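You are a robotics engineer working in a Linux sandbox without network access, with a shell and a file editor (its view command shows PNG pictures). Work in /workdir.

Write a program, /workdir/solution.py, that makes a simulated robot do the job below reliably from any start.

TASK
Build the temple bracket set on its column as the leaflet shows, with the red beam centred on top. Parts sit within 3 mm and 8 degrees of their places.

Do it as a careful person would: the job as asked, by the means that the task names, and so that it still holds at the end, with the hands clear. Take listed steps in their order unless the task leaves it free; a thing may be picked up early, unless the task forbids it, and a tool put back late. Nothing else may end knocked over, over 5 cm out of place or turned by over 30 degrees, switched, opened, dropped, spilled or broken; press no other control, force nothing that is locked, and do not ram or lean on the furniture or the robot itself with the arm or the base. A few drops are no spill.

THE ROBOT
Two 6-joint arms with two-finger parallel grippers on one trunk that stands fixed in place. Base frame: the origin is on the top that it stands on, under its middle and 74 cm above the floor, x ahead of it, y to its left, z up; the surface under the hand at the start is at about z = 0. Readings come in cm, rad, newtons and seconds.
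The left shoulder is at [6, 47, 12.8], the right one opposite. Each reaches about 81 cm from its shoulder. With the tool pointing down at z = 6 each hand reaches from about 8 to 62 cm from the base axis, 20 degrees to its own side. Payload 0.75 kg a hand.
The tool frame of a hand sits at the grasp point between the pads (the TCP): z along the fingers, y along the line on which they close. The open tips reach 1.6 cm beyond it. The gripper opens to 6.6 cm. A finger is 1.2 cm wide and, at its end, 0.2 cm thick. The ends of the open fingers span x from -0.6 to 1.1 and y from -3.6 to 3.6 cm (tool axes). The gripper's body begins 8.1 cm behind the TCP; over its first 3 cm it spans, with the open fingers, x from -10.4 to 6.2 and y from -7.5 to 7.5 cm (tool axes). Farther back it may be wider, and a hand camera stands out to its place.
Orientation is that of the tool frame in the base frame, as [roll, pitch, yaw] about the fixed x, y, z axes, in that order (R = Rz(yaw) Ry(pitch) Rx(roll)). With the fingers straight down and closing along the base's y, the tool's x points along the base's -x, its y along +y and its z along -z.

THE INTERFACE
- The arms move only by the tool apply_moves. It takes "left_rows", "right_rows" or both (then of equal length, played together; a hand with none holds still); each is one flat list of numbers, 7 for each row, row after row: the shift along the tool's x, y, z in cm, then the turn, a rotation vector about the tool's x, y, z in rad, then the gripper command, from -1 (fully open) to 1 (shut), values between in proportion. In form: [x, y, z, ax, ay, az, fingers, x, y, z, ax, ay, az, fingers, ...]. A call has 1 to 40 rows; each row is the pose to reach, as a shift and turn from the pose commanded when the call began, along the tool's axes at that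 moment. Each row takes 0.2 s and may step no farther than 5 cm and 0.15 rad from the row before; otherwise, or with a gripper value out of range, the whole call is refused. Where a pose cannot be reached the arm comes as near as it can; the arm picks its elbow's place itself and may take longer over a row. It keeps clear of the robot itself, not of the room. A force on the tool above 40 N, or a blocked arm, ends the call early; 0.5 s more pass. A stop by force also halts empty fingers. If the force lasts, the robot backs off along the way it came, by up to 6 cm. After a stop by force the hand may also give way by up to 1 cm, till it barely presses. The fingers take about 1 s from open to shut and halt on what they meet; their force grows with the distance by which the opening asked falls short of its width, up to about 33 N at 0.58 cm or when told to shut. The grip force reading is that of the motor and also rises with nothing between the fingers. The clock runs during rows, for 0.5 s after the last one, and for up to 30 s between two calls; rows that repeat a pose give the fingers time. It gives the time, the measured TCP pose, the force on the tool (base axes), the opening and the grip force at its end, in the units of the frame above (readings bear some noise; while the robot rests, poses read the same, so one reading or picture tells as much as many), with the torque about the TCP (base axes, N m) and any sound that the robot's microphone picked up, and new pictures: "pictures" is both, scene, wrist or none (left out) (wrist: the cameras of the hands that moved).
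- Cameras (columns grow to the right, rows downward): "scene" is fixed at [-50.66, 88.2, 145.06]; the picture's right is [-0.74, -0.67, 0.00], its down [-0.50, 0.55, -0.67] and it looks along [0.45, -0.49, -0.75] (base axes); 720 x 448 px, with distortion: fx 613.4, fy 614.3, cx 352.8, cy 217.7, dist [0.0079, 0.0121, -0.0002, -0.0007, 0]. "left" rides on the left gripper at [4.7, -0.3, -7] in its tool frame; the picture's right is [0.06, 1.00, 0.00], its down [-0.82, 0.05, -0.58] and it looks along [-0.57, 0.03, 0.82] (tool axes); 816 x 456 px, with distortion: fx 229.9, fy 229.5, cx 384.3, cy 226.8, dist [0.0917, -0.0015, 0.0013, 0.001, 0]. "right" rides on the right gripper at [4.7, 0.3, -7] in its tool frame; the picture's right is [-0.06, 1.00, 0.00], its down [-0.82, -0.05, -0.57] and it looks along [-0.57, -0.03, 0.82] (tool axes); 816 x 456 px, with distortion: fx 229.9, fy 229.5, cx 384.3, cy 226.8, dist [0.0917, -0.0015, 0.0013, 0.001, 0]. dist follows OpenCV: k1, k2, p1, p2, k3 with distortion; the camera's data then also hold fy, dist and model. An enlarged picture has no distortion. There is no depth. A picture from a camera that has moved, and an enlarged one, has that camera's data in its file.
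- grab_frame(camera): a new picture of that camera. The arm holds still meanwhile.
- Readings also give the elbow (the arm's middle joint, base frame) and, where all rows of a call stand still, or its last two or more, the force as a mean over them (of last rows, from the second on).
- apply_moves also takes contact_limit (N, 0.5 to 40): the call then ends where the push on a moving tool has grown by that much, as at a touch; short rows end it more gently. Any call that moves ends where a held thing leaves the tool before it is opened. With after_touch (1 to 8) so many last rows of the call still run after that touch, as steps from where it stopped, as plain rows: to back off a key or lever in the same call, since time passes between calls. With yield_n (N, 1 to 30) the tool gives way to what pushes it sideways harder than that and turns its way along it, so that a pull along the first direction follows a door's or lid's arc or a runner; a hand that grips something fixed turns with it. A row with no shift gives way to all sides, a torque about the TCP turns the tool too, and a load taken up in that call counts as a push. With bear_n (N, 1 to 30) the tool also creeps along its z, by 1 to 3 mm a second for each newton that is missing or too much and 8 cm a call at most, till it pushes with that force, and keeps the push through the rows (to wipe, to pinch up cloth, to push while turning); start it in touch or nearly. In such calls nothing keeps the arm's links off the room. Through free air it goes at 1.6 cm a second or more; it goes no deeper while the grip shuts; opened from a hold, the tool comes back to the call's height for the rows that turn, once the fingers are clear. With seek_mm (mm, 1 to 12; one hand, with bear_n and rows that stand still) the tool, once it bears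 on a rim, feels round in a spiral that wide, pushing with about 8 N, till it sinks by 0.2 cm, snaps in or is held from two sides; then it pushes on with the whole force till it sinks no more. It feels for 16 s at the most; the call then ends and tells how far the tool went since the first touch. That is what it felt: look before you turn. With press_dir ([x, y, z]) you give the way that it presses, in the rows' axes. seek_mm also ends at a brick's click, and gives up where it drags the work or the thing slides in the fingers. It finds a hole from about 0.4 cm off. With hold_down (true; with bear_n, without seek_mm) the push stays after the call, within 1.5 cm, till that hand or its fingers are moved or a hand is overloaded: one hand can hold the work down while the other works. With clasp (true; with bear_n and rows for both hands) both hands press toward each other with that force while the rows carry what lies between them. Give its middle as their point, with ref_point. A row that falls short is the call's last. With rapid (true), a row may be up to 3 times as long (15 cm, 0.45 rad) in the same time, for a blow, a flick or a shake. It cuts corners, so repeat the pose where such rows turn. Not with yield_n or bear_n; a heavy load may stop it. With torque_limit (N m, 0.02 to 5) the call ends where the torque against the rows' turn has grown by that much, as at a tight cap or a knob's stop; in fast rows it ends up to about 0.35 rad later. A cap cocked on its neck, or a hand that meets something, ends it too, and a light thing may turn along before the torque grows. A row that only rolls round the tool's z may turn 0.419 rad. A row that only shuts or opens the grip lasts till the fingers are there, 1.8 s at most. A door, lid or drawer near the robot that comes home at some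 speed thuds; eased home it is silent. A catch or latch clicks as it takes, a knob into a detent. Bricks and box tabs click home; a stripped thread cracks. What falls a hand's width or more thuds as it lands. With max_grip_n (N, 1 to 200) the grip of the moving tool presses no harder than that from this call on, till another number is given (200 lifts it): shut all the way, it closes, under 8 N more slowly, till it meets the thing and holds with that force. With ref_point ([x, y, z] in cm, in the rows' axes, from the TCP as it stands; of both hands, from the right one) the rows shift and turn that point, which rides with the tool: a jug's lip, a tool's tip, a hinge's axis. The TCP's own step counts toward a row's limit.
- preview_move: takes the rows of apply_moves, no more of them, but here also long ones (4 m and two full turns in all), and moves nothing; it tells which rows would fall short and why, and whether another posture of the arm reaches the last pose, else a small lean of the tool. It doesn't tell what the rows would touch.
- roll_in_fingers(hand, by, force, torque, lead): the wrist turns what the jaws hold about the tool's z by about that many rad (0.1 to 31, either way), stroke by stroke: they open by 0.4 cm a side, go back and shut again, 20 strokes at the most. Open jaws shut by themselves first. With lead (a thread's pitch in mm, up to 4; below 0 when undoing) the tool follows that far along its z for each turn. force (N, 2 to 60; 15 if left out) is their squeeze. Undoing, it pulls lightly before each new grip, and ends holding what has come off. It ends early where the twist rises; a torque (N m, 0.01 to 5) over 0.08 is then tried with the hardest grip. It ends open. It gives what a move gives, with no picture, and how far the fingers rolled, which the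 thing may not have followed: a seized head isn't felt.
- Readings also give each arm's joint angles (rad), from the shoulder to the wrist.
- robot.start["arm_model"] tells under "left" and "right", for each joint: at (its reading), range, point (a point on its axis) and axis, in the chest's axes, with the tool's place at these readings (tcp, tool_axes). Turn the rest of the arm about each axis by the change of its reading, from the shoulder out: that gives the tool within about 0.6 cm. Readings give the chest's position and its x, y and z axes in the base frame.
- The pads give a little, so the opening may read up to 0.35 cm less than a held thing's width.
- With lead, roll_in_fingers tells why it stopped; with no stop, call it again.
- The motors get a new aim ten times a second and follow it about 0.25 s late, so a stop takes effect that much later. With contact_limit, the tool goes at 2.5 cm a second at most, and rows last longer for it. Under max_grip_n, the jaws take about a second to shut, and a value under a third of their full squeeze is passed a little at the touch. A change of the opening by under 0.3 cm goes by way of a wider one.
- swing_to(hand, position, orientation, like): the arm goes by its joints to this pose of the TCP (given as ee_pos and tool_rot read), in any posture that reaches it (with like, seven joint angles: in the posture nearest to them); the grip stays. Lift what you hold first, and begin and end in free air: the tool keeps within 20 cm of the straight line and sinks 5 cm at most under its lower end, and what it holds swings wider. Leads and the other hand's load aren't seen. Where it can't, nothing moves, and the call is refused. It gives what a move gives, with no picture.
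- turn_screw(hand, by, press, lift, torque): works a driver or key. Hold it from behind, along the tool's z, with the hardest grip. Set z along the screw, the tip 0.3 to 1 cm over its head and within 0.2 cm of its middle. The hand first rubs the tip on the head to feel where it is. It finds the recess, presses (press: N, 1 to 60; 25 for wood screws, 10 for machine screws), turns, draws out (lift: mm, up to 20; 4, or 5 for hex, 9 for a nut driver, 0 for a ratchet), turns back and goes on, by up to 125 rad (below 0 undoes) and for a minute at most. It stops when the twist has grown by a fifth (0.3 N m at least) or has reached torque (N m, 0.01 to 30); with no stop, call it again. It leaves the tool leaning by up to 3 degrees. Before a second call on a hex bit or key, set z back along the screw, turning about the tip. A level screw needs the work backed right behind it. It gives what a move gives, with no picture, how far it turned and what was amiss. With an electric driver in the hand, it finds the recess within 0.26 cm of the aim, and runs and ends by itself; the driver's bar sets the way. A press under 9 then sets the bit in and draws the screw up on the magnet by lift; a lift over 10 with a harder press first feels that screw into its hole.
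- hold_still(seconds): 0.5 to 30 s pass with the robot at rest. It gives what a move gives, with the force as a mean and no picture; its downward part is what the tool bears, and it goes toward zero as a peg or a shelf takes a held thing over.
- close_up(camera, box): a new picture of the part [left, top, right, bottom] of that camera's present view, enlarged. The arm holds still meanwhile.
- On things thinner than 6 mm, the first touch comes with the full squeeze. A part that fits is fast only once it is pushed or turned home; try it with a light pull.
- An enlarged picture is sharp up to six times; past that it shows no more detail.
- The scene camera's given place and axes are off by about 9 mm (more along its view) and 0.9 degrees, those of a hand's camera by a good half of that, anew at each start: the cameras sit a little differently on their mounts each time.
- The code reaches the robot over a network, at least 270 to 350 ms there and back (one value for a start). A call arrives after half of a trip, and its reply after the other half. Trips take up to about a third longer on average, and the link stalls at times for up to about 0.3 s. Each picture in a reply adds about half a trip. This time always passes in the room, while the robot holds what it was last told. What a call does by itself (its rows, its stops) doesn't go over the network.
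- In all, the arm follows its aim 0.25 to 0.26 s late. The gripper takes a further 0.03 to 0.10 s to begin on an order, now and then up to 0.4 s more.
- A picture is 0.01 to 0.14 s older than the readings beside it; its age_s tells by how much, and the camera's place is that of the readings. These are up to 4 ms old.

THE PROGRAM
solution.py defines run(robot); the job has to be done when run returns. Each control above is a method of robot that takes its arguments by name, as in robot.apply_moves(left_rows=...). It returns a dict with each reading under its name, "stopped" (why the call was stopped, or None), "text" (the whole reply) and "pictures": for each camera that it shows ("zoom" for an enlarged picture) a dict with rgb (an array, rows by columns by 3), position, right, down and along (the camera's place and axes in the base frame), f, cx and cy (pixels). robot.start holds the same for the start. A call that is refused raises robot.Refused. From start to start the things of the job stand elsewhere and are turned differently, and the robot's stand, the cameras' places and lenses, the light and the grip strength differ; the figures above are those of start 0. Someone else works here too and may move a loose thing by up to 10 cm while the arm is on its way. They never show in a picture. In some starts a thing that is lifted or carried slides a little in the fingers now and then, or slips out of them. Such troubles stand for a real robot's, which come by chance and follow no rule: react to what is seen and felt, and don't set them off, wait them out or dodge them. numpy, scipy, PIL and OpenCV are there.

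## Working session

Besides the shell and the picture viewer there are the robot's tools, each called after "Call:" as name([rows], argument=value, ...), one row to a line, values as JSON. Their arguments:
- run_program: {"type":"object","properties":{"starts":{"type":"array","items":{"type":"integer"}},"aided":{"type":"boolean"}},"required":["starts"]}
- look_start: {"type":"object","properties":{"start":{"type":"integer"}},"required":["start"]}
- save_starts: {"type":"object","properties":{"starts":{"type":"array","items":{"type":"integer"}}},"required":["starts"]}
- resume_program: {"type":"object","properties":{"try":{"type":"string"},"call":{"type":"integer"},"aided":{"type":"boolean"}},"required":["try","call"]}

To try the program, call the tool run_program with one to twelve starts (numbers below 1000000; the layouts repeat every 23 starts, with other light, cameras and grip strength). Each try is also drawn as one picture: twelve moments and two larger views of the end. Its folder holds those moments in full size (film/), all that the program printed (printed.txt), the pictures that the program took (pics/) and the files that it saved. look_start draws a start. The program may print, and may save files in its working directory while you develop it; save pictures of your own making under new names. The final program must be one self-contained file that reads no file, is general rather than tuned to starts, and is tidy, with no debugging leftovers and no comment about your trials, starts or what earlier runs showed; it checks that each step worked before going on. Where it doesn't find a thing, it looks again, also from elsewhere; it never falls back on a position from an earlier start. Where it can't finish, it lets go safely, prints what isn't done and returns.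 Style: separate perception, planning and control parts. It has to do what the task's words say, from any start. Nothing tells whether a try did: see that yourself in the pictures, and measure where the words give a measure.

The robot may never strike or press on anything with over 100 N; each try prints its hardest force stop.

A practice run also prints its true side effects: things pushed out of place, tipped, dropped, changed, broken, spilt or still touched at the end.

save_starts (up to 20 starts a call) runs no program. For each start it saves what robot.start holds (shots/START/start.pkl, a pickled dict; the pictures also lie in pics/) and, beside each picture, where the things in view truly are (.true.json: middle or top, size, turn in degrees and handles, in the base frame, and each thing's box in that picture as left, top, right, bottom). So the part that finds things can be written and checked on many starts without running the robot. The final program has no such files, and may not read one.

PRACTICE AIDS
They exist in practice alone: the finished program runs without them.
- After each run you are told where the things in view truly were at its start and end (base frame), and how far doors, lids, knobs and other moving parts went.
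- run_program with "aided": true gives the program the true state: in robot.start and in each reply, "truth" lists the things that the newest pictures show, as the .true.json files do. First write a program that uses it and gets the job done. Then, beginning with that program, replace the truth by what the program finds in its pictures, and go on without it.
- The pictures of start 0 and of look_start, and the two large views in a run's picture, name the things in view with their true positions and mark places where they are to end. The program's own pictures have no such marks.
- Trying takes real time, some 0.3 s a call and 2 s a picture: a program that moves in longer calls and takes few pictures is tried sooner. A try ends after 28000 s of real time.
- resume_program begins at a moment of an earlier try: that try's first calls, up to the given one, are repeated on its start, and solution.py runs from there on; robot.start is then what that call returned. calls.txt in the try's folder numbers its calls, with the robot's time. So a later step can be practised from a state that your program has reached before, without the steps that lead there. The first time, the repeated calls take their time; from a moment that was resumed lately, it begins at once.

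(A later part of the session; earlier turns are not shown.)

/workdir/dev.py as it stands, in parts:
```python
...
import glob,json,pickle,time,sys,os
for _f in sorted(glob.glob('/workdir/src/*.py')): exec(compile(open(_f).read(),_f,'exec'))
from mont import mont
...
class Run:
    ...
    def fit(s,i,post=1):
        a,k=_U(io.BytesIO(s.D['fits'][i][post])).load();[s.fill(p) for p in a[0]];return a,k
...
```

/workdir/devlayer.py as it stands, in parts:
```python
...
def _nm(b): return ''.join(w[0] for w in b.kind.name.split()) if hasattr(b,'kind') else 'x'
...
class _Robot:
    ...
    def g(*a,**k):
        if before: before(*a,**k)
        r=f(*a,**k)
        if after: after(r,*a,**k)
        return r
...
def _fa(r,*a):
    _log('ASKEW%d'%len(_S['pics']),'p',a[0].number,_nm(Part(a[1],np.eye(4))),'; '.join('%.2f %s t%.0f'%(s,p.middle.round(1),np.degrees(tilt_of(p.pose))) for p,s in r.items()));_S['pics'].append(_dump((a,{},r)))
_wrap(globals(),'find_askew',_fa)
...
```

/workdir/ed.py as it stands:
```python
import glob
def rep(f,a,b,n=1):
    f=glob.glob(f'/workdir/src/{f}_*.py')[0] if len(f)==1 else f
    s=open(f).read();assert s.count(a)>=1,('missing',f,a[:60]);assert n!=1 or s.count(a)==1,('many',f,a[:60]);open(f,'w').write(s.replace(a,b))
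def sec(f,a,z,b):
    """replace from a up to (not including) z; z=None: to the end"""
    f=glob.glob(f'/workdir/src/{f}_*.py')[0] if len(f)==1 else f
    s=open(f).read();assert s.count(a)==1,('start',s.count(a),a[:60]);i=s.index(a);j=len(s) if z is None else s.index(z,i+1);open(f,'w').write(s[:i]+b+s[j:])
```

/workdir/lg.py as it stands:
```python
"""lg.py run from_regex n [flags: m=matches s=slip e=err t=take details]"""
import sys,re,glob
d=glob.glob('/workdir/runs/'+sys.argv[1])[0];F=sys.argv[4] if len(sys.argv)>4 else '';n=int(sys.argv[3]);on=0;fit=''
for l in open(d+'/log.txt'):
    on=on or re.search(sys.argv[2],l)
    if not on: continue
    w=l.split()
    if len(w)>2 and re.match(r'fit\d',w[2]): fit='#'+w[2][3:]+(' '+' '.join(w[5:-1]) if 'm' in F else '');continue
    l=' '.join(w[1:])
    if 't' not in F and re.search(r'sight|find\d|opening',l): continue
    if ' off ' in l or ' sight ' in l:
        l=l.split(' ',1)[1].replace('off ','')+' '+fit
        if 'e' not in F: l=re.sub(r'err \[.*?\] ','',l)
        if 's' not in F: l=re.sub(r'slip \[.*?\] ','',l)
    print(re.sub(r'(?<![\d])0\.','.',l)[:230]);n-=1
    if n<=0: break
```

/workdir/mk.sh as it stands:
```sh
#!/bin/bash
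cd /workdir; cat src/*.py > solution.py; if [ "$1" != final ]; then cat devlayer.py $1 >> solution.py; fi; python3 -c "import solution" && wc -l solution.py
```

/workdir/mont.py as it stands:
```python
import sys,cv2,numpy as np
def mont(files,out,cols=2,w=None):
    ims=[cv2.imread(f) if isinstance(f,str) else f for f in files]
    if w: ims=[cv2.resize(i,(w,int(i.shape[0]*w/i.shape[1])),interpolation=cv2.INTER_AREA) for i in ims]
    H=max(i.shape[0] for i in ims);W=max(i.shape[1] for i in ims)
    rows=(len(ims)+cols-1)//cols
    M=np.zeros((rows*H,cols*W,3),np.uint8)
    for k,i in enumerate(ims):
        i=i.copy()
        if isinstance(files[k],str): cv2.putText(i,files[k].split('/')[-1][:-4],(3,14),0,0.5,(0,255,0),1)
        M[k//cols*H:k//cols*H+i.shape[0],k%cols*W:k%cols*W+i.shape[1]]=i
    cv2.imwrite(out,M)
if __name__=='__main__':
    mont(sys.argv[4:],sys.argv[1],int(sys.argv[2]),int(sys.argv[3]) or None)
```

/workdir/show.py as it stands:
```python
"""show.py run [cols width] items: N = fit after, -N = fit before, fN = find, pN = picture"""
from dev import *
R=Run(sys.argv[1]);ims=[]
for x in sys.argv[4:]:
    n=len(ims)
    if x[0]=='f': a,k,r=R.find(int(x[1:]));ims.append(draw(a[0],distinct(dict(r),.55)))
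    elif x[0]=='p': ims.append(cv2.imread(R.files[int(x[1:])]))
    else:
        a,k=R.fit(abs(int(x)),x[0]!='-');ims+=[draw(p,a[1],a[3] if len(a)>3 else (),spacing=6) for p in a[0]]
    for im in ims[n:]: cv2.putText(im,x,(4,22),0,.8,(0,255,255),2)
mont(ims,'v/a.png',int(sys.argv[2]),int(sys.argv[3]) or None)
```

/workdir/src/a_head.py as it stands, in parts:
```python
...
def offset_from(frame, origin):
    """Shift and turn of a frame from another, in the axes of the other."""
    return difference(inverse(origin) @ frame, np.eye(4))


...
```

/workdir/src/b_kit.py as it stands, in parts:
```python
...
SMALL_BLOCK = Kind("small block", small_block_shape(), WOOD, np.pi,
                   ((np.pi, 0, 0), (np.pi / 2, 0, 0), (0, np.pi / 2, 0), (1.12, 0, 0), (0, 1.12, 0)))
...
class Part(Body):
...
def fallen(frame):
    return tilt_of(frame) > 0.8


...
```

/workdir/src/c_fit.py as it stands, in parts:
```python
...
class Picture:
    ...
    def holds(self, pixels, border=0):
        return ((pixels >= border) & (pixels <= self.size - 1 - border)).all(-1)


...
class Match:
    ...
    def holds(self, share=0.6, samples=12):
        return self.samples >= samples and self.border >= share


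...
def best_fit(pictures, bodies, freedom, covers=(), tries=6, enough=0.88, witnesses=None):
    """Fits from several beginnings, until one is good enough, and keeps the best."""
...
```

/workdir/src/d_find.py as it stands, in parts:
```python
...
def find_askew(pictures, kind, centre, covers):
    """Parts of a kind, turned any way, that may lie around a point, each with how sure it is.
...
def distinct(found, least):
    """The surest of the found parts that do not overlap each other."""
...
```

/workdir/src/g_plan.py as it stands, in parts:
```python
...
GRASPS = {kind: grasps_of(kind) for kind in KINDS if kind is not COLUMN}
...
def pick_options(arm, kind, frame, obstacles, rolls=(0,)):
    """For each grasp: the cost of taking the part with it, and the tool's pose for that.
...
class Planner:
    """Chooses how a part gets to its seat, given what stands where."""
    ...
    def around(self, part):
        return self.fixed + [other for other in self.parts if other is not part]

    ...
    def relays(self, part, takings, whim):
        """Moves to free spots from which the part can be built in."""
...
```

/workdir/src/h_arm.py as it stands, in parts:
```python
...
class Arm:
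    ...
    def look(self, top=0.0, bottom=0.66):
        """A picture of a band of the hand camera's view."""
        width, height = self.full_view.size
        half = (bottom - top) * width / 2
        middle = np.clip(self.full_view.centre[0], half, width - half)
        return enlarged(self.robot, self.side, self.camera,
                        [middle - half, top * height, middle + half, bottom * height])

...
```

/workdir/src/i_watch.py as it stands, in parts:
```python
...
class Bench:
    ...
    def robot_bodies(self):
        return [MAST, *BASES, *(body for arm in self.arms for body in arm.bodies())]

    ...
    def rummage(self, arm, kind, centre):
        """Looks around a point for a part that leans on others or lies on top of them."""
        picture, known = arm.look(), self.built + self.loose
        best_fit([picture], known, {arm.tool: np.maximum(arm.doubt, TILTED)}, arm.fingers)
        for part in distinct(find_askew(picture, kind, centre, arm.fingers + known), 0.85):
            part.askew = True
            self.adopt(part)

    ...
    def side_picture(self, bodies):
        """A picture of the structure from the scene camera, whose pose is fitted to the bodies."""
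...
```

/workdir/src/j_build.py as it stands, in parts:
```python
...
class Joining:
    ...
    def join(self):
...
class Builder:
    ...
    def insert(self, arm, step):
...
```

```bash
cd /workdir; export OMP_NUM_THREADS=1 OPENBLAS_NUM_THREADS=1; cat > /tmp/e.py <<'E'
import sys;sys.path.insert(0,'/workdir')
from ed import *
rep('i','''        for part in distinct(find_askew(picture, kind, centre, arm.fingers + known), 0.85):
''','''        pictures = [picture, self.side_picture(self.built)]
        for part in distinct(find_askew(pictures, kind, centre, self.robot_bodies() + known), 0.78):
''')
rep('/workdir/devlayer.py',"'p',a[0].number,_nm(Part(a[1]","'p',a[0][0].number,_nm(Part(a[1]")
E
python3 /tmp/e.py; for r in 026_start39 025_start31 025_start37; do head -5 runs/$r/log.txt | cut -c1-100; done; cat > t_cal.py <<'E'
from dev import *
X=[]
for d in sorted(glob.glob('runs/02[456]*')):
    R=Run(os.path.basename(d));o=[]
    L=[l.split() for l in open(d+'/log.txt') if ' fit' in l]
    for i in range(4):
        a,k=R.fit(i);b,_=R.fit(i,0)
        if k.get('enough')!=1: continue
        x=offset_from(a[0][0].camera.local,b[0][0].camera.local);X.append(x)
        o.append('%s %s %s %s'%(x[:3].round(1),L[i][6],L[i][8],L[i][9]))
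    print(d[5:],' | '.join(o))
print(np.mean(X,0),np.std(X,0))
E
python3 t_cal.py
```

```text
   1.5 c2  fit0 p 0 x 46:0.98 x 46:0.74 2.5s
   1.5 c2 SETBACK the left camera does not show the fingers clearly
   1.5 c3  fit1 p 1 x 40:1.00 x 40:0.98 2.2s
   9.0 c5  fit2 p 2 x 43:0.98 x 43:0.98 2.1s
   9.0 c6 room [[49.5, -12.5], [69.0, 0.0], [44.5, -61.2]] 3
   1.4 c2  fit0 p 0 x 47:1.00 x 47:1.00 0.5s
   4.3 c4  fit1 p 1 x 44:0.12 x 45:0.66 0.5s
   4.3 c4 SETBACK the right camera does not show the fingers clearly
   4.3 c5  fit2 p 2 x 47:1.00 x 47:1.00 0.5s
   4.3 c6  fit3 p 3 x 49:1.00 x 49:1.00 0.4s
   1.3 c2  fit0 p 0 x 45:0.71 x 46:0.94 0.4s
   1.3 c2 SETBACK the left camera does not show the fingers clearly
   1.3 c3  fit1 p 1 x 40:0.98 x 41:1.00 0.5s
   4.8 c5  fit2 p 2 x 48:1.00 x 48:1.00 0.4s
   4.8 c6  find0 p 3 sb 0.95 (44.5 -51.2 21 t0); sb 0.95 (34.4 -40.0 117 t0); sb 0.93 (25.0 -41.0 18
024_start0 [ 0.  -0.2 -1.2] 42:1.00 43:0.98 0.6s | [-0.4 -0.1 -0.9] 43:0.98 43:0.98 0.5s
024_start13 [-0.1 -0.2 -0.7] 44:1.00 44:1.00 0.5s | [ 0.1  0.9 -0.5] 43:1.00 43:1.00 0.5s
024_start19 [0.1 0.3 0.2] 47:1.00 47:1.00 0.6s | [-0.2  0.5 -0.1] 46:1.00 46:1.00 0.5s
024_start5 [-0.5  0.1 -0.2] 46:0.98 47:0.98 0.4s | [-0.1  0.5 -0.1] 46:1.00 46:0.98 0.4s
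025_start24 [-0.2  0.9 -0.3] 42:1.00 43:1.00 0.5s | [0.3 0.2 0.1] 48:1.00 47:1.00 0.5s
025_start25 [0.  0.4 0.3] 48:1.00 48:0.98 0.4s | [-0.4  0.6 -0.8] 42:1.00 42:0.98 0.4s
025_start27 [0.  0.4 0.7] 50:0.95 50:1.00 0.5s | [ 0.5 -0.4 -0.5] 46:1.00 46:1.00 0.4s
025_start29 [ 0.1  0.2 -0.1] 46:1.00 46:1.00 0.4s | [ 0.5  0.  -0.9] 44:1.00 43:0.98 0.4s
025_start30 [-0.1  0.2 -0.7] 43:0.88 43:0.98 0.4s | [-0.2  0.3 -0.2] 46:1.00 45:0.97 0.4s
025_start31 [-0.   0.3  0. ] 47:1.00 47:1.00 0.5s | [ 0.3  0.6 -0.2] 44:0.12 45:0.66 0.5s | [-0.  0.  0.] 47:1.00 47:1.00 0.5s | [ 0.7 -0.1  0.8] 49:1.00 49:1.00 0.4s
025_start32 [-0.2 -0.  -0.8] 43:0.96 44:1.00 0.4s | [-0.2 -0.3 -0.8] 44:1.00 44:1.00 0.5s
025_start34 [0.2 0.1 0.6] 50:1.00 50:1.00 0.5s | [-0.1  0.2 -1.2] 41:1.00 42:1.00 0.5s
025_start35 [ 0.   0.1 -0.4] 44:0.98 44:1.00 0.3s | [ 0.  -0.1  0.5] 51:1.00 51:1.00 0.4s
025_start37 [-0.5  0.3 -0.3] 45:0.71 46:0.94 0.4s | [-0.3  0.2 -0.7] 40:0.98 41:1.00 0.5s | [ 0.4 -0.1  0.1] 48:1.00 48:1.00 0.4s
026_start27 [0.  0.4 0.7] 50:1.00 50:1.00 2.4s | [ 0.5 -0.4 -0.5] 46:1.00 46:0.98 1.9s
026_start35 [ 0.   0.1 -0.4] 44:0.98 45:1.00 2.4s | [ 0.  -0.1  0.5] 51:1.00 51:1.00 2.3s
026_start39 [-0.6  0.1 -0.4] 46:0.98 46:0.74 2.5s | [ 0.3  0.3 -1.1] 40:1.00 40:0.98 2.2s | [-0.1 -0.5 -1.2] 43:0.98 43:0.98 2.1s
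026_start40 [0.1 0.4 0. ] 46:1.00 47:1.00 2.2s | [0.2 0.4 0.3] 49:1.00 47:1.00 2.1s
026_start41 [ 0.1  0.2 -0.1] 45:1.00 45:1.00 2.4s | [0.1 0.4 0.1] 47:1.00 47:1.00 2.0s
026_start43 [-0.6  0.1  0.3] 48:0.98 49:0.96 2.4s | [0.  0.3 0.3] 48:1.00 48:1.00 2.0s
[-0.    0.17 -0.21  0.    0.    0.  ] [0.29 0.31 0.54 0.   0.   0.01]
```

```bash
cd /workdir; export OMP_NUM_THREADS=1 OPENBLAS_NUM_THREADS=1; cat > /tmp/e.py <<'E'
import sys;sys.path.insert(0,'/workdir')
from ed import *
sec('i','        freedom = {arm.camera: np.array([0.3, 0.3, 0.5','    def scan','''        picture, sigma = arm.look(0.2, 0.75), np.array([0.3, 0.3, 0.5, 0.005, 0.005, 0.005])
        for _ in range(4):
            matches = best_fit([picture], arm.fingers, {arm.camera: sigma}, tries=120, enough=1).values()
            if all(match.holds(0.92) for match in matches):
                break
        return all(match.holds(0.75) for match in matches)

''')
E
python3 /tmp/e.py; cat > exp/ear.py <<'E'

for _g in GRASPS[SMALL_BLOCK]:
    if _g.width<1: _g.cost-=6
_plan=Planner.plan;_eared=set()
def _p(s,parts,whim):
    if s.kind is SMALL_BLOCK and len(_eared)<2 and not any(fallen(p.pose) for p in parts):
        p=[p for p in parts if p not in _eared][0];_eared.add(p)
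        pen=np.array([200*(g.width>1) for g in GRASPS[SMALL_BLOCK]])
        T={a:(c+pen,t) for a in s.arms for c,t in [pick_options(a,s.kind,p.pose,s.around(p))]}
        m=next(s.relays(p,T,0),None)
        if m and m.cost<100: return m
    return _plan(s,parts,whim)
Planner.plan=_p
E
./mk.sh exp/ear.py; python3 t_mock.py 0 15
```

```text
2493 solution.py
0 built 14 calls 328 9s
15 built 14 calls 346 11s
```

Call:
run_program(starts=[50,49,56,61,65,62])

```text
start 50: the program ran to its end; ended at 1166 s after 943 calls; force stops 0; side effects: none; picture: runs/029_start50/film.png
truly, at the start (base frame, cm): stone-footed column middle [40.2, -15.6, 4.5], turned -106.0 degrees; large bearing block middle [32.4, 2.8, 1.8], turned -106.0 degrees; short reddish arm middle [62.5, 9.9, 1.6], turned -48.0 degrees; short black arm middle [27.6, 20.9, 1.6], turned 146.0 degrees; long reddish arm middle [47.2, 5.1, 1.6], turned -83.0 degrees; long black arm middle [25.4, -6.7, 1.6], turned -94.0 degrees; small bearing block middle [46.0, -27.4, 1.2], turned 173.0 degrees; small bearing block middle [40.3, -34.4, 1.2], turned -36.0 degrees; small bearing block middle [27.8, -35.9, 1.2], turned 139.0 degrees; small bearing block middle [26.5, -44.3, 1.2], turned 146.0 degrees; small bearing block middle [38.5, -27.8, 1.2], turned -33.0 degrees; small bearing block middle [19.9, -38.3, 1.2], turned 140.0 degrees; small bearing block middle [14.3, -59.5, 1.2], turned 55.0 degrees; eave beam middle [39.9, -51.5, 1.2], turned -76.0 degrees; arch panel middle [39.8, 43.6, 6.5], turned 0.0 degrees; lattice panel middle [39.8, 48.0, 6.5], turned 0.0 degrees
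truly, at the end (base frame, cm): stone-footed column middle [40.2, -15.6, 4.5], turned -106.0 degrees; large bearing block middle [40.2, -15.5, 9.6], turned -106.0 degrees; short reddish arm middle [40.2, -15.6, 11.4], turned -106.0 degrees; short black arm middle [40.2, -15.5, 11.4], turned 164.0 degrees; long reddish arm middle [40.2, -15.5, 15.3], turned -106.0 degrees; long black arm middle [40.3, -15.5, 15.3], turned 164.0 degrees; small bearing block middle [35.1, -14.1, 13.6], turned 164.0 degrees; small bearing block middle [40.2, -15.5, 17.4], turned -106.0 degrees; small bearing block middle [45.3, -17.0, 13.6], turned -16.0 degrees; small bearing block middle [41.6, -10.5, 13.5], turned 74.0 degrees; small bearing block middle [38.8, -20.7, 13.5], turned -106.0 degrees; small bearing block middle [42.6, -6.9, 17.4], turned 74.0 degrees; small bearing block middle [37.8, -24.2, 17.4], turned 74.0 degrees; eave beam middle [40.1, -15.6, 18.8], turned 74.0 degrees; arch panel middle [39.8, 43.6, 6.5], turned 0.0 degrees; lattice panel middle [39.8, 39.2, 6.5], turned 0.0 degrees

start 49: the program ran to its end; ended at 935 s after 673 calls; force stops 0; side effects: none; picture: runs/029_start49/film.png
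truly, at the start (base frame, cm): stone-footed column middle [37.1, -4.9, 4.5], turned -86.0 degrees; large bearing block middle [23.6, -7.8, 1.8], turned -108.0 degrees; short reddish arm middle [15.9, 20.3, 1.6], turned -40.0 degrees; short black arm middle [17.0, 0.7, 1.6], turned -164.0 degrees; long reddish arm middle [37.1, 24.1, 1.6], turned 103.0 degrees; long black arm middle [48.1, -2.2, 1.6], turned -99.0 degrees; small bearing block middle [34.1, -29.3, 1.2], turned -25.0 degrees; small bearing block middle [41.6, -15.9, 1.2], turned -8.0 degrees; small bearing block middle [34.2, -23.6, 1.2], turned 174.0 degrees; small bearing block middle [21.3, -45.5, 1.2], turned -70.0 degrees; small bearing block middle [21.5, -20.5, 1.2], turned 118.0 degrees; small bearing block middle [31.3, -15.9, 1.2], turned -93.0 degrees; small bearing block middle [42.4, -47.9, 1.2], turned -99.0 degrees; eave beam middle [48.5, -32.7, 1.2], turned -92.0 degrees; lattice panel middle [39.8, 49.2, 6.5], turned 0.0 degrees; plain panel middle [39.8, 44.7, 6.5], turned 0.0 degrees
truly, at the end (base frame, cm): stone-footed column middle [37.1, -4.9, 4.5], turned -86.0 degrees; large bearing block middle [37.1, -4.9, 9.6], turned 94.0 degrees; short reddish arm middle [37.1, -5.0, 11.4], turned 94.0 degrees; short black arm middle [37.2, -4.9, 11.4], turned 4.0 degrees; long reddish arm middle [37.2, -5.0, 15.3], turned -86.0 degrees; long black arm middle [37.2, -4.9, 15.3], turned 4.0 degrees; small bearing block middle [37.5, -10.3, 13.5], turned -86.0 degrees; small bearing block middle [31.9, -5.2, 13.6], turned -176.0 degrees; small bearing block middle [42.5, -4.6, 13.6], turned 3.0 degrees; small bearing block middle [37.8, -14.0, 17.4], turned -86.0 degrees; small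 bearing block middle [36.6, 4.0, 17.4], turned -86.0 degrees; small bearing block middle [37.2, -4.9, 17.4], turned -86.0 degrees; small bearing block middle [36.8, 0.3, 13.5], turned -86.0 degrees; eave beam middle [37.1, -4.8, 18.8], turned -86.0 degrees; plain panel middle [39.8, 44.7, 6.5], turned 0.0 degrees; lattice panel middle [39.8, 49.2, 6.5], turned 0.0 degrees
Setback: the small block is not where it was
Setback: the small block is not where it was

start 56: the program ran to its end; ended at 3236 s after 828 calls; force stops 0; side effects: none; picture: runs/029_start56/film.png
truly, at the start (base frame, cm): stone-footed column middle [38.3, -16.5, 4.5], turned -54.0 degrees; large bearing block middle [29.5, 0.8, 1.8], turned 159.0 degrees; short reddish arm middle [18.0, 5.4, 1.6], turned 64.0 degrees; short black arm middle [31.9, 13.4, 1.6], turned 89.0 degrees; long reddish arm middle [37.5, 18.1, 1.6], turned 80.0 degrees; long black arm middle [45.0, 6.2, 1.6], turned -93.0 degrees; small bearing block middle [25.8, -40.3, 1.2], turned 38.0 degrees; small bearing block middle [29.2, -31.2, 1.2], turned -127.0 degrees; small bearing block middle [43.7, -29.6, 1.2], turned -120.0 degrees; small bearing block middle [18.7, -42.5, 1.2], turned -60.0 degrees; small bearing block middle [25.9, -11.6, 1.2], turned 171.0 degrees; small bearing block middle [20.1, -23.6, 1.2], turned 60.0 degrees; small bearing block middle [47.8, -47.7, 1.2], turned 16.0 degrees; eave beam middle [31.2, -54.6, 1.2], turned 166.0 degrees; arch panel middle [34.8, 48.6, 6.5], turned 0.0 degrees; lattice panel middle [34.8, 44.2, 6.5], turned 0.0 degrees
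truly, at the end (base frame, cm): stone-footed column middle [38.3, -16.5, 4.5], turned -54.0 degrees; large bearing block middle [38.3, -16.5, 9.6], turned -54.0 degrees; short reddish arm middle [38.3, -16.5, 11.4], turned -54.0 degrees; short black arm middle [38.3, -16.5, 11.4], turned 36.0 degrees; long reddish arm middle [37.5, 18.1, 1.6], turned 80.0 degrees; long black arm middle [45.0, 6.2, 1.6], turned -93.0 degrees; small bearing block middle [15.9, 1.9, 1.2], turned -120.0 degrees; small bearing block middle [30.7, -3.3, 1.2], turned -149.0 degrees; small bearing block middle [43.7, -29.6, 1.2], turned -120.0 degrees; small bearing block middle [18.7, -42.5, 1.2], turned -60.0 degrees; small bearing block middle [25.9, -11.6, 1.2], turned 171.0 degrees; small bearing block middle [20.1, -23.6, 1.2], turned 60.0 degrees; small bearing block middle [47.8, -47.7, 1.2], turned 16.0 degrees; eave beam middle [31.2, -54.6, 1.2], turned 166.0 degrees; arch panel middle [34.8, 48.6, 6.5], turned 0.0 degrees; lattice panel middle [34.8, 44.2, 6.5], turned 0.0 degrees
Setback: the short black arm is not to be seen
Setback: the short black arm is not to be seen
Setback: the small block is not where it was
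Setback: the small block is not where it was
Setback: the small block cannot be taken
Setback: the small block is not where it was
Setback: the small block is not where it was
Setback: the small block is not where it was
Setback: the small block is not where it was
Setback: the small block cannot be taken
Setback: the small block is not where it was
Setback: the small block is not where it was
Not done: small block, small block, small block, small block, long reddish arm, long black arm, small block, small block, small block, red beam

start 61: the program ran to its end; ended at 1234 s after 946 calls; force stops 0; side effects: none; picture: runs/029_start61/film.png
truly, at the start (base frame, cm): stone-footed column middle [34.6, -6.8, 4.5], turned -66.0 degrees; large bearing block middle [19.4, 10.1, 1.8], turned -50.0 degrees; short reddish arm middle [16.0, 21.4, 1.6], turned 135.0 degrees; short black arm middle [35.3, 27.7, 1.6], turned -108.0 degrees; long reddish arm middle [42.8, 15.1, 1.6], turned -95.0 degrees; long black arm middle [48.7, 19.8, 1.6], turned 96.0 degrees; small bearing block middle [16.9, -13.4, 1.2], turned 76.0 degrees; small bearing block middle [15.3, -37.5, 1.2], turned -151.0 degrees; small bearing block middle [29.9, -44.7, 1.2], turned 146.0 degrees; small bearing block middle [18.2, -22.0, 1.2], turned -58.0 degrees; small bearing block middle [30.2, -39.1, 1.2], turned -9.0 degrees; small bearing block middle [35.9, -23.1, 1.2], turned 109.0 degrees; small bearing block middle [45.3, -20.1, 1.2], turned 34.0 degrees; eave beam middle [47.8, -36.9, 1.2], turned -99.0 degrees; leaflet middle [63.4, -6.6, 13.3], turned -90.0 degrees; leaf halo middle [39.8, 40.2, 6.6], turned 0.0 degrees
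truly, at the end (base frame, cm): stone-footed column middle [34.6, -6.8, 4.5], turned -66.0 degrees; large bearing block middle [34.7, -6.7, 9.6], turned -155.0 degrees; short reddish arm middle [34.7, -6.8, 11.4], turned 114.0 degrees; short black arm middle [34.7, -6.7, 11.4], turned 24.0 degrees; long reddish arm middle [34.7, -6.8, 15.3], turned -66.0 degrees; long black arm middle [34.7, -6.8, 15.3], turned -156.0 degrees; small bearing block middle [32.6, -1.9, 13.5], turned -66.0 degrees; small bearing block middle [38.4, -15.1, 17.4], turned -66.0 degrees; small bearing block middle [36.9, -11.7, 13.5], turned 114.0 degrees; small bearing block middle [31.0, 1.4, 17.4], turned 114.0 degrees; small bearing block middle [34.7, -6.8, 17.4], turned -66.0 degrees; small bearing block middle [29.8, -8.9, 13.6], turned -156.0 degrees; small bearing block middle [39.6, -4.6, 13.5], turned 24.0 degrees; eave beam middle [34.6, -6.8, 18.8], turned 114.0 degrees; plain panel middle [39.8, 44.8, 6.5], turned 0.0 degrees; leaf halo middle [39.8, 40.2, 6.6], turned 0.0 degrees

start 65: the program ran to its end; ended at 1022 s after 794 calls; force stops 0; side effects: none; picture: runs/029_start65/film.png
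truly, at the start (base frame, cm): stone-footed column middle [37.7, -17.2, 4.5], turned 81.0 degrees; large bearing block middle [21.4, 30.7, 1.8], turned -2.0 degrees; short reddish arm middle [28.5, 0.1, 1.6], turned -94.0 degrees; short black arm middle [15.6, 6.0, 1.6], turned -110.0 degrees; long reddish arm middle [42.4, 24.1, 1.6], turned -81.0 degrees; long black arm middle [49.5, 11.2, 1.6], turned 83.0 degrees; small bearing block middle [29.6, -34.0, 1.2], turned -70.0 degrees; small bearing block middle [43.9, -3.4, 1.2], turned -177.0 degrees; small bearing block middle [18.2, -15.0, 1.2], turned -102.0 degrees; small bearing block middle [21.1, -53.4, 1.2], turned 132.0 degrees; small bearing block middle [24.3, -11.1, 1.2], turned 13.0 degrees; small bearing block middle [26.7, -18.4, 1.2], turned 42.0 degrees; small bearing block middle [43.4, -30.3, 1.2], turned -72.0 degrees; eave beam middle [49.2, -27.0, 1.2], turned 83.0 degrees; arch panel middle [39.8, 53.6, 6.5], turned 0.0 degrees; lattice panel middle [39.8, 49.2, 6.5], turned 0.0 degrees
truly, at the end (base frame, cm): stone-footed column middle [37.7, -17.2, 4.5], turned 81.0 degrees; large bearing block middle [37.7, -17.3, 9.6], turned 81.0 degrees; short reddish arm middle [37.8, -17.3, 11.4], turned 81.0 degrees; short black arm middle [37.7, -17.3, 11.4], turned -9.0 degrees; long reddish arm middle [37.7, -17.3, 15.3], turned -99.0 degrees; long black arm middle [37.8, -17.3, 15.3], turned -9.0 degrees; small bearing block middle [43.0, -18.1, 13.6], turned 171.0 degrees; small bearing block middle [38.5, -12.1, 13.5], turned 81.0 degrees; small bearing block middle [37.7, -17.3, 17.4], turned -98.0 degrees; small bearing block middle [36.4, -26.2, 17.4], turned 82.0 degrees; small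 bearing block middle [39.1, -8.4, 17.4], turned -99.0 degrees; small bearing block middle [37.0, -22.5, 13.5], turned 81.0 degrees; small bearing block middle [32.5, -16.5, 13.6], turned -9.0 degrees; eave beam middle [37.7, -17.3, 18.8], turned 82.0 degrees; plain panel middle [39.8, 44.8, 6.5], turned 0.0 degrees; lattice panel middle [39.8, 49.2, 6.5], turned 0.0 degrees
Setback: the small block is not where it was
Setback: the small block does not show under the hand
Setback: the small block is not where it was
Setback: the small block is not where it was

start 62: the program ran to its end; ended at 944 s after 768 calls; force stops 0; side effects: none; picture: runs/029_start62/film.png
truly, at the start (base frame, cm): stone-footed column middle [32.9, -10.7, 4.5], turned -84.0 degrees; large bearing block middle [21.6, -15.8, 1.8], turned -66.0 degrees; short reddish arm middle [31.4, 14.8, 1.6], turned 6.0 degrees; short black arm middle [14.7, -7.6, 1.6], turned -178.0 degrees; long reddish arm middle [43.5, 9.6, 1.6], turned -88.0 degrees; long black arm middle [7.9, 16.5, 1.6], turned 59.0 degrees; small bearing block middle [38.1, -22.1, 1.2], turned -116.0 degrees; small bearing block middle [26.1, -41.5, 1.2], turned -42.0 degrees; small bearing block middle [40.7, -28.4, 1.2], turned 23.0 degrees; small bearing block middle [17.7, -34.5, 1.2], turned 73.0 degrees; small bearing block middle [22.5, -51.2, 1.2], turned -67.0 degrees; small bearing block middle [36.6, -45.9, 1.2], turned -94.0 degrees; small bearing block middle [45.7, -18.5, 1.2], turned 93.0 degrees; eave beam middle [35.0, -34.9, 1.2], turned -2.0 degrees; plain panel middle [34.8, 44.8, 6.5], turned 0.0 degrees; lattice panel middle [34.8, 49.2, 6.5], turned 0.0 degrees
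truly, at the end (base frame, cm): stone-footed column middle [32.9, -10.7, 4.5], turned -84.0 degrees; large bearing block middle [32.9, -10.7, 9.6], turned 6.0 degrees; short reddish arm middle [33.0, -10.7, 11.4], turned 96.0 degrees; short black arm middle [33.0, -10.7, 11.4], turned 6.0 degrees; long reddish arm middle [33.0, -10.7, 15.3], turned -84.0 degrees; long black arm middle [33.0, -10.7, 15.3], turned -174.0 degrees; small bearing block middle [33.6, -16.0, 13.5], turned -84.0 degrees; small bearing block middle [32.5, -5.4, 13.5], turned -84.0 degrees; small bearing block middle [33.0, -10.7, 17.4], turned 96.0 degrees; small bearing block middle [32.0, -1.8, 17.4], turned -84.0 degrees; small bearing block middle [34.0, -19.7, 17.4], turned -84.0 degrees; small bearing block middle [38.3, -10.1, 13.6], turned -173.0 degrees; small bearing block middle [27.7, -11.3, 13.6], turned -174.0 degrees; eave beam middle [32.9, -10.7, 18.8], turned 96.0 degrees; plain panel middle [34.8, 44.8, 6.5], turned 0.0 degrees; lattice panel middle [34.8, 49.2, 6.5], turned 0.0 degrees
```

```bash
cd /workdir; export OMP_NUM_THREADS=1 OPENBLAS_NUM_THREADS=1; python3 st.py 029 | cut -c1-900; python3 lg.py 029_start56 'c2 ' 26 t | cut -c1-200
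```

```text
029_start49 L3 1r+ 2l+ 3r++ sd T64 [c186 moved] sd 4r+ 5r+ 6l+ 7r+ 8l+ 9l++ T90 [c515 moved] 10r+ 11r+ 12r+ 13r+ END 934.9 c673 cpu129
029_start50 L19 1r+ sd 2r+ sd 3r++ sd sd 4r+ 5r+ 6r+ 7r+ sd 8r+ 9r++ 10r+ 11r+ sd 12r+ 13r+ END 1165.9 c943 cpu193
029_start56 L26 1r+ L A34(0.58) L A36(0.50) L A38(0.33) L A40(0.56) L A42(0.28) L A44(0.39) L2 A47(0.35) L2 A50(0.39) L2 A53(0.43) L2 A56(0.30) L3 A60(0.57) L A62(0.49) L4 2r+ L3 A75(0.68) L5 A81(0.67) L2 A84(0.60) L2 A87(0.45) L2 A90(0.48) L2 A93(0.50) L2 A96(0.34) L2 A99(0.48) L2 A102(0.30) L2 A105(0.40) L [c331 unseen] L6 A117(0.68) L2 A120(0.60) L2 A123(0.44) L2 A126(0.28) L2 A129(0.36) L2 A132(0.44) L2 A135(0.46) L2 A138(0.31) L2 A141(0.30) L2 A144(0.57) L [c414 unseen] L A151(0.68) L7 A159(0.67) L2 A162(0.62) L2 A165(0.43) L8 3r++ sd sd [c591 moved] L A183(0.69) L10 T64 [c625 moved] L A200(0.83) T91 [c634 notake] L A206(0.63) L A208(0.17) L A210(0.20) L A212(0.25) L2 A215(0.63) L A217(0.42) L A219(0.38) L4 A224(0.23) L6 [c698 moved] L A237(0.69) L2 A240(0.21) L A242(0.27) L A244(0.26) L A246(0.42) L2 A249(0.54) L2 A252(0.46) L2 A255(0.40) L2 A258(0.26) L2 A261(0.79) T180 [c759 move
029_start61 L2 1r+ 2l+ sd 3r++ sd sd 4r+ 5r+ 6r+ 7r---+ 8l+ sd 9r++ 10r+ 11r+ sd 12r+ 13r+ END 1234.0 c946 cpu188
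029_start62 L4 1r+ 2l+ 3r++ sd sd 4r+ 5r+ 6r+ 7r+ 8l+ sd 9r++ 10r+ 11r+ sd 12r+ 13r+ END 944.0 c768 cpu110
029_start65 L sd 1r+ 2r+ 3r+-++ sd T180 [c262 moved] sd 4r+ 5r+ 6r+ [c421 nosight] [c425 moved] 7r+ sd 8r+ sd 9r++ T90 [c611 moved] 10r+ 11r+ 12r+ 13r+ END 1021.9 c794 cpu129
c5 room [[48.0, -16.5], [67.5, .0], [44.5, -63.8]] 3
c6 find0 p 3 rb .97 (29.4 -54.4 166 t0); sb .92 (24.3 -40.3 38 t0); sb .90 (45.9 -47.4 18 t0); sb .73 (17.2 -42.6 120 t0)
c7 find1 p 4 sb 1.00 (27.7 -31.4 52 t0); sb .98 (42.0 -29.6 61 t0); rb .97 (29.4 -54.5 166 t0); sb .92 (17.2 -42.8 117 t0); sb .90 (18.7 -23.8 60 t0); sb .89 (24.3 -40.4 38 t0); c .89 (36.8 -16.7 126 
c8 find2 p 5 sb .95 (27.7 -31.4 51 t0); sb .92 (42.0 -29.5 61 t0); c .87 (36.8 -16.7 126 t0); lba .86 (43.4 6.0 87 t0); lb .86 (28.2 .5 69 t0); sb .77 (18.7 -23.8 60 t0); sb .69 (24.6 -11.9 170 t0); s
c9 find3 p 6 lba .91 (43.4 5.9 87 t0); lb .87 (28.1 .5 69 t0); lra .70 (36.0 17.7 80 t0)
c9 LOOK [ 36.8 -16.7 4.5] ['sra', 'sba']
c11 find4 p 7 sb 1.00 (42.3 -28.1 55 t0); c .83 (38.2 -14.7 122 t0); sb .56 (26.2 -9.7 169 t64)
c12 room [[49.0, -15.5], [68.5, .0], [44.5, -62.7]] 3
c12 LOOK [33.3 13.3 1.9] ['sra', 'sba']
c15 find5 p 9 lra .90 (38.9 18.9 77 t0); lba .78 (45.8 6.6 84 t0); lb .69 (30.0 2.4 66 t0); lra .64 (17.1 3.7 62 t0)
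c15 LOOK [17.8 6. 2.6] ['sra', 'sba']
c17 find6 p 10
c17 LOOK [39.9 22.9 2.6] ['sra', 'sba']
c19 find7 p 11 sb .65 (37.2 35.4 -1 t0); rb .58 (35.4 17.7 81 t90)
c19 LOOK [ 1. -4.4 1.9] ['sra', 'sba']
c22 find8 p 12
c22 LOOK [ 8.7 -84.5 1.9] ['sra', 'sba']
c22 LOOK [ 51.2 -83.4 2.6] ['sra', 'sba']
c22 LOOK [20. 24. 2.5] ['sra', 'sba']
c25 find9 p 13
c25 LOOK [42. 24. 2.5] ['sra', 'sba']
c27 find10 p 14 lb .62 (29.0 1.7 69 t0)
c27 LOOK [20. 4. 2.5] ['sra', 'sba']
c29 find11 p 15 lra .75 (19.8 8.9 64 t0)
c29 LOOK [42. 4. 2.5] ['sra', 'sba']
c31 find12 p 16 lb .86 (29.5 1.6 69 t0); lba .82 (44.9 6.8 87 t0); sb .55 (26.7 -9.0 -16 t64)
```

```bash
cd /workdir; export OMP_NUM_THREADS=1 OPENBLAS_NUM_THREADS=1; python3 show.py 029_start56 2 640 p6 p9 p10 p15 p16 p19
```

```text
(no output)
```

View /workdir/v/a.png

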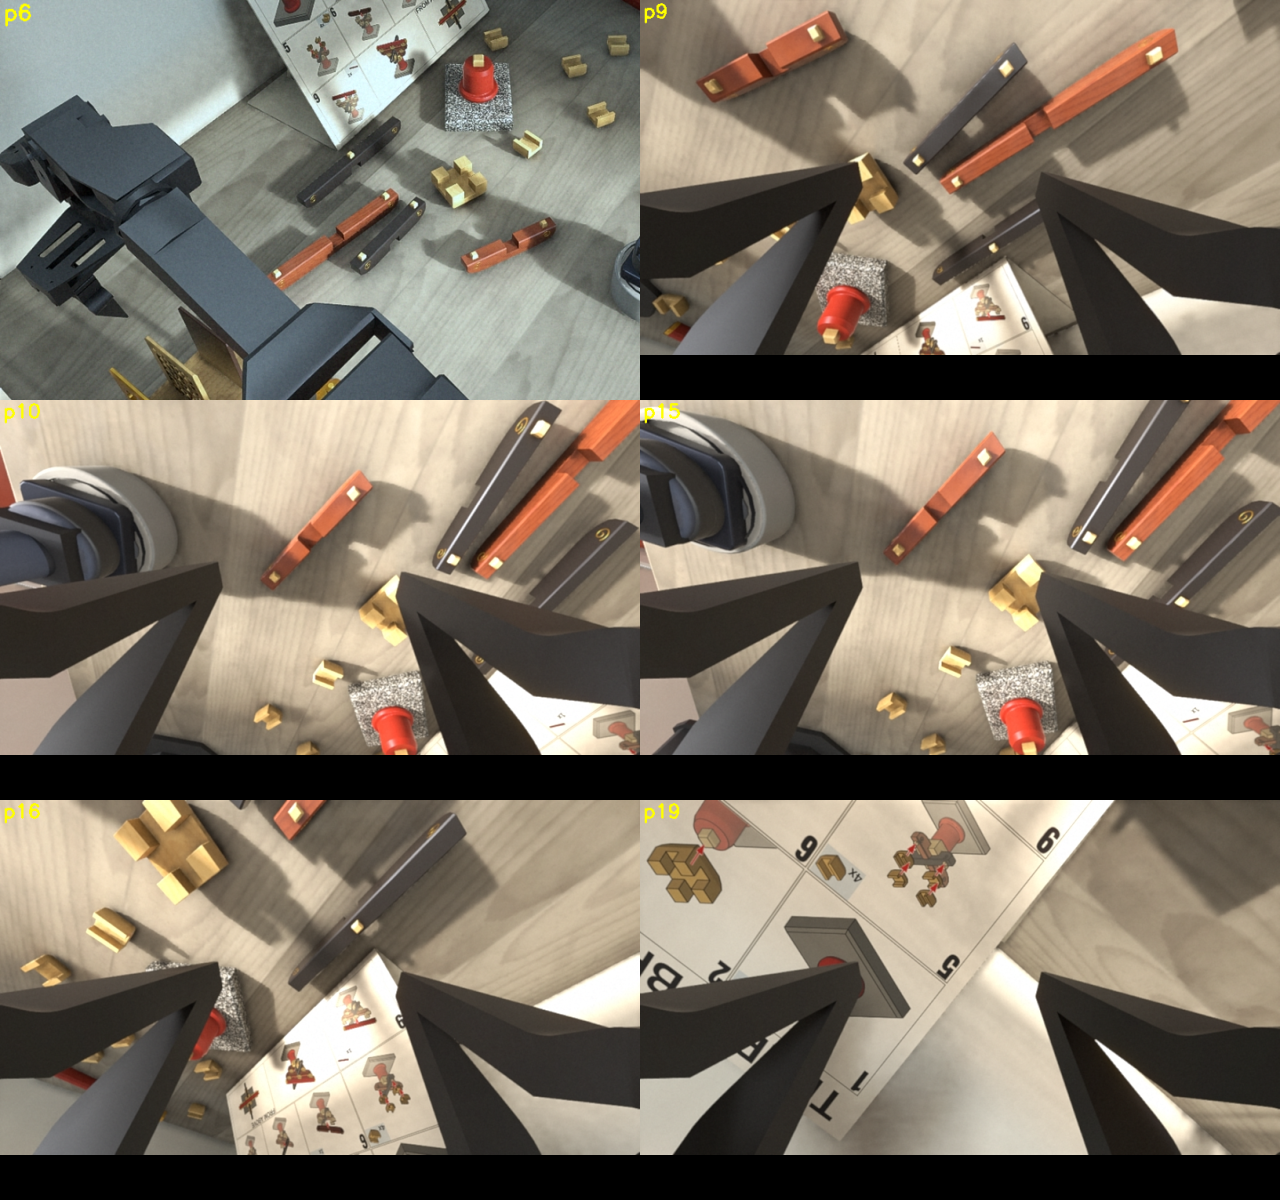

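Call:
save_starts(starts=[100,101,102,103,104,105,106,107,108,109,110,111,112,113,114,115,116,117,118,119])

```text
shots/100: start.pkl, pics/000_scene.true.json, pics/000_right.true.json, pics/000_left.true.json
shots/101: start.pkl, pics/000_scene.true.json, pics/000_right.true.json, pics/000_left.true.json
shots/102: start.pkl, pics/000_scene.true.json, pics/000_right.true.json, pics/000_left.true.json
shots/103: start.pkl, pics/000_scene.true.json, pics/000_right.true.json, pics/000_left.true.json
shots/104: start.pkl, pics/000_scene.true.json, pics/000_right.true.json, pics/000_left.true.json
shots/105: start.pkl, pics/000_scene.true.json, pics/000_right.true.json, pics/000_left.true.json
shots/106: start.pkl, pics/000_scene.true.json, pics/000_right.true.json, pics/000_left.true.json
shots/107: start.pkl, pics/000_scene.true.json, pics/000_right.true.json, pics/000_left.true.json
shots/108: start.pkl, pics/000_scene.true.json, pics/000_right.true.json, pics/000_left.true.json
shots/109: start.pkl, pics/000_scene.true.json, pics/000_right.true.json, pics/000_left.true.json
shots/110: start.pkl, pics/000_scene.true.json, pics/000_right.true.json, pics/000_left.true.json
shots/111: start.pkl, pics/000_scene.true.json, pics/000_right.true.json, pics/000_left.true.json
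shots/112: start.pkl, pics/000_scene.true.json, pics/000_right.true.json, pics/000_left.true.json
shots/113: start.pkl, pics/000_scene.true.json, pics/000_right.true.json, pics/000_left.true.json
shots/114: start.pkl, pics/000_scene.true.json, pics/000_right.true.json, pics/000_left.true.json
shots/115: start.pkl, pics/000_scene.true.json, pics/000_right.true.json, pics/000_left.true.json
shots/116: start.pkl, pics/000_scene.true.json, pics/000_right.true.json, pics/000_left.true.json
shots/117: start.pkl, pics/000_scene.true.json, pics/000_right.true.json, pics/000_left.true.json
shots/118: start.pkl, pics/000_scene.true.json, pics/000_right.true.json, pics/000_left.true.json
shots/119: start.pkl, pics/000_scene.true.json, pics/000_right.true.json, pics/000_left.true.json
```

Call:
save_starts(starts=[120,121,122,123,124,125,126,127,128,129,130,131,132,133,134,135,136,137,138,139])

```text
shots/120: start.pkl, pics/000_scene.true.json, pics/000_right.true.json, pics/000_left.true.json
shots/121: start.pkl, pics/000_scene.true.json, pics/000_right.true.json, pics/000_left.true.json
shots/122: start.pkl, pics/000_scene.true.json, pics/000_right.true.json, pics/000_left.true.json
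shots/123: start.pkl, pics/000_scene.true.json, pics/000_right.true.json, pics/000_left.true.json
shots/124: start.pkl, pics/000_scene.true.json, pics/000_right.true.json, pics/000_left.true.json
shots/125: start.pkl, pics/000_scene.true.json, pics/000_right.true.json, pics/000_left.true.json
shots/126: start.pkl, pics/000_scene.true.json, pics/000_right.true.json, pics/000_left.true.json
shots/127: start.pkl, pics/000_scene.true.json, pics/000_right.true.json, pics/000_left.true.json
shots/128: start.pkl, pics/000_scene.true.json, pics/000_right.true.json, pics/000_left.true.json
shots/129: start.pkl, pics/000_scene.true.json, pics/000_right.true.json, pics/000_left.true.json
shots/130: start.pkl, pics/000_scene.true.json, pics/000_right.true.json, pics/000_left.true.json
shots/131: start.pkl, pics/000_scene.true.json, pics/000_right.true.json, pics/000_left.true.json
shots/132: start.pkl, pics/000_scene.true.json, pics/000_right.true.json, pics/000_left.true.json
shots/133: start.pkl, pics/000_scene.true.json, pics/000_right.true.json, pics/000_left.true.json
shots/134: start.pkl, pics/000_scene.true.json, pics/000_right.true.json, pics/000_left.true.json
shots/135: start.pkl, pics/000_scene.true.json, pics/000_right.true.json, pics/000_left.true.json
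shots/136: start.pkl, pics/000_scene.true.json, pics/000_right.true.json, pics/000_left.true.json
shots/137: start.pkl, pics/000_scene.true.json, pics/000_right.true.json, pics/000_left.true.json
shots/138: start.pkl, pics/000_scene.true.json, pics/000_right.true.json, pics/000_left.true.json
shots/139: start.pkl, pics/000_scene.true.json, pics/000_right.true.json, pics/000_left.true.json
```

Call:
save_starts(starts=[140,141,142,143,144,145,146,147,148,149,150,151,152,153,154,155,156,157,158,159])

```text
shots/140: start.pkl, pics/000_scene.true.json, pics/000_right.true.json, pics/000_left.true.json
shots/141: start.pkl, pics/000_scene.true.json, pics/000_right.true.json, pics/000_left.true.json
shots/142: start.pkl, pics/000_scene.true.json, pics/000_right.true.json, pics/000_left.true.json
shots/143: start.pkl, pics/000_scene.true.json, pics/000_right.true.json, pics/000_left.true.json
shots/144: start.pkl, pics/000_scene.true.json, pics/000_right.true.json, pics/000_left.true.json
shots/145: start.pkl, pics/000_scene.true.json, pics/000_right.true.json, pics/000_left.true.json
shots/146: start.pkl, pics/000_scene.true.json, pics/000_right.true.json, pics/000_left.true.json
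shots/147: start.pkl, pics/000_scene.true.json, pics/000_right.true.json, pics/000_left.true.json
shots/148: start.pkl, pics/000_scene.true.json, pics/000_right.true.json, pics/000_left.true.json
shots/149: start.pkl, pics/000_scene.true.json, pics/000_right.true.json, pics/000_left.true.json
shots/150: start.pkl, pics/000_scene.true.json, pics/000_right.true.json, pics/000_left.true.json
shots/151: start.pkl, pics/000_scene.true.json, pics/000_right.true.json, pics/000_left.true.json
shots/152: start.pkl, pics/000_scene.true.json, pics/000_right.true.json, pics/000_left.true.json
shots/153: start.pkl, pics/000_scene.true.json, pics/000_right.true.json, pics/000_left.true.json
shots/154: start.pkl, pics/000_scene.true.json, pics/000_right.true.json, pics/000_left.true.json
shots/155: start.pkl, pics/000_scene.true.json, pics/000_right.true.json, pics/000_left.true.json
shots/156: start.pkl, pics/000_scene.true.json, pics/000_right.true.json, pics/000_left.true.json
shots/157: start.pkl, pics/000_scene.true.json, pics/000_right.true.json, pics/000_left.true.json
shots/158: start.pkl, pics/000_scene.true.json, pics/000_right.true.json, pics/000_left.true.json
shots/159: start.pkl, pics/000_scene.true.json, pics/000_right.true.json, pics/000_left.true.json
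```

Call:
save_starts(starts=[160,161,162,163,164,165,166,167,168,169,170,171,172,173,174,175,176,177,178,179])

```text
shots/160: start.pkl, pics/000_scene.true.json, pics/000_right.true.json, pics/000_left.true.json
shots/161: start.pkl, pics/000_scene.true.json, pics/000_right.true.json, pics/000_left.true.json
shots/162: start.pkl, pics/000_scene.true.json, pics/000_right.true.json, pics/000_left.true.json
shots/163: start.pkl, pics/000_scene.true.json, pics/000_right.true.json, pics/000_left.true.json
shots/164: start.pkl, pics/000_scene.true.json, pics/000_right.true.json, pics/000_left.true.json
shots/165: start.pkl, pics/000_scene.true.json, pics/000_right.true.json, pics/000_left.true.json
shots/166: start.pkl, pics/000_scene.true.json, pics/000_right.true.json, pics/000_left.true.json
shots/167: start.pkl, pics/000_scene.true.json, pics/000_right.true.json, pics/000_left.true.json
shots/168: start.pkl, pics/000_scene.true.json, pics/000_right.true.json, pics/000_left.true.json
shots/169: start.pkl, pics/000_scene.true.json, pics/000_right.true.json, pics/000_left.true.json
shots/170: start.pkl, pics/000_scene.true.json, pics/000_right.true.json, pics/000_left.true.json
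shots/171: start.pkl, pics/000_scene.true.json, pics/000_right.true.json, pics/000_left.true.json
shots/172: start.pkl, pics/000_scene.true.json, pics/000_right.true.json, pics/000_left.true.json
shots/173: start.pkl, pics/000_scene.true.json, pics/000_right.true.json, pics/000_left.true.json
shots/174: start.pkl, pics/000_scene.true.json, pics/000_right.true.json, pics/000_left.true.json
shots/175: start.pkl, pics/000_scene.true.json, pics/000_right.true.json, pics/000_left.true.json
shots/176: start.pkl, pics/000_scene.true.json, pics/000_right.true.json, pics/000_left.true.json
shots/177: start.pkl, pics/000_scene.true.json, pics/000_right.true.json, pics/000_left.true.json
shots/178: start.pkl, pics/000_scene.true.json, pics/000_right.true.json, pics/000_left.true.json
shots/179: start.pkl, pics/000_scene.true.json, pics/000_right.true.json, pics/000_left.true.json
```

Call:
save_starts(starts=[180,181,182,183,184,185,186,187,188,189,190,191,192,193,194,195,196,197,198,56])

```text
shots/180: start.pkl, pics/000_scene.true.json, pics/000_right.true.json, pics/000_left.true.json
shots/181: start.pkl, pics/000_scene.true.json, pics/000_right.true.json, pics/000_left.true.json
shots/182: start.pkl, pics/000_scene.true.json, pics/000_right.true.json, pics/000_left.true.json
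shots/183: start.pkl, pics/000_scene.true.json, pics/000_right.true.json, pics/000_left.true.json
shots/184: start.pkl, pics/000_scene.true.json, pics/000_right.true.json, pics/000_left.true.json
shots/185: start.pkl, pics/000_scene.true.json, pics/000_right.true.json, pics/000_left.true.json
shots/186: start.pkl, pics/000_scene.true.json, pics/000_right.true.json, pics/000_left.true.json
shots/187: start.pkl, pics/000_scene.true.json, pics/000_right.true.json, pics/000_left.true.json
shots/188: start.pkl, pics/000_scene.true.json, pics/000_right.true.json, pics/000_left.true.json
shots/189: start.pkl, pics/000_scene.true.json, pics/000_right.true.json, pics/000_left.true.json
shots/190: start.pkl, pics/000_scene.true.json, pics/000_right.true.json, pics/000_left.true.json
shots/191: start.pkl, pics/000_scene.true.json, pics/000_right.true.json, pics/000_left.true.json
shots/192: start.pkl, pics/000_scene.true.json, pics/000_right.true.json, pics/000_left.true.json
shots/193: start.pkl, pics/000_scene.true.json, pics/000_right.true.json, pics/000_left.true.json
shots/194: start.pkl, pics/000_scene.true.json, pics/000_right.true.json, pics/000_left.true.json
shots/195: start.pkl, pics/000_scene.true.json, pics/000_right.true.json, pics/000_left.true.json
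shots/196: start.pkl, pics/000_scene.true.json, pics/000_right.true.json, pics/000_left.true.json
shots/197: start.pkl, pics/000_scene.true.json, pics/000_right.true.json, pics/000_left.true.json
shots/198: start.pkl, pics/000_scene.true.json, pics/000_right.true.json, pics/000_left.true.json
shots/56: start.pkl, pics/000_scene.true.json, pics/000_right.true.json, pics/000_left.true.json
```

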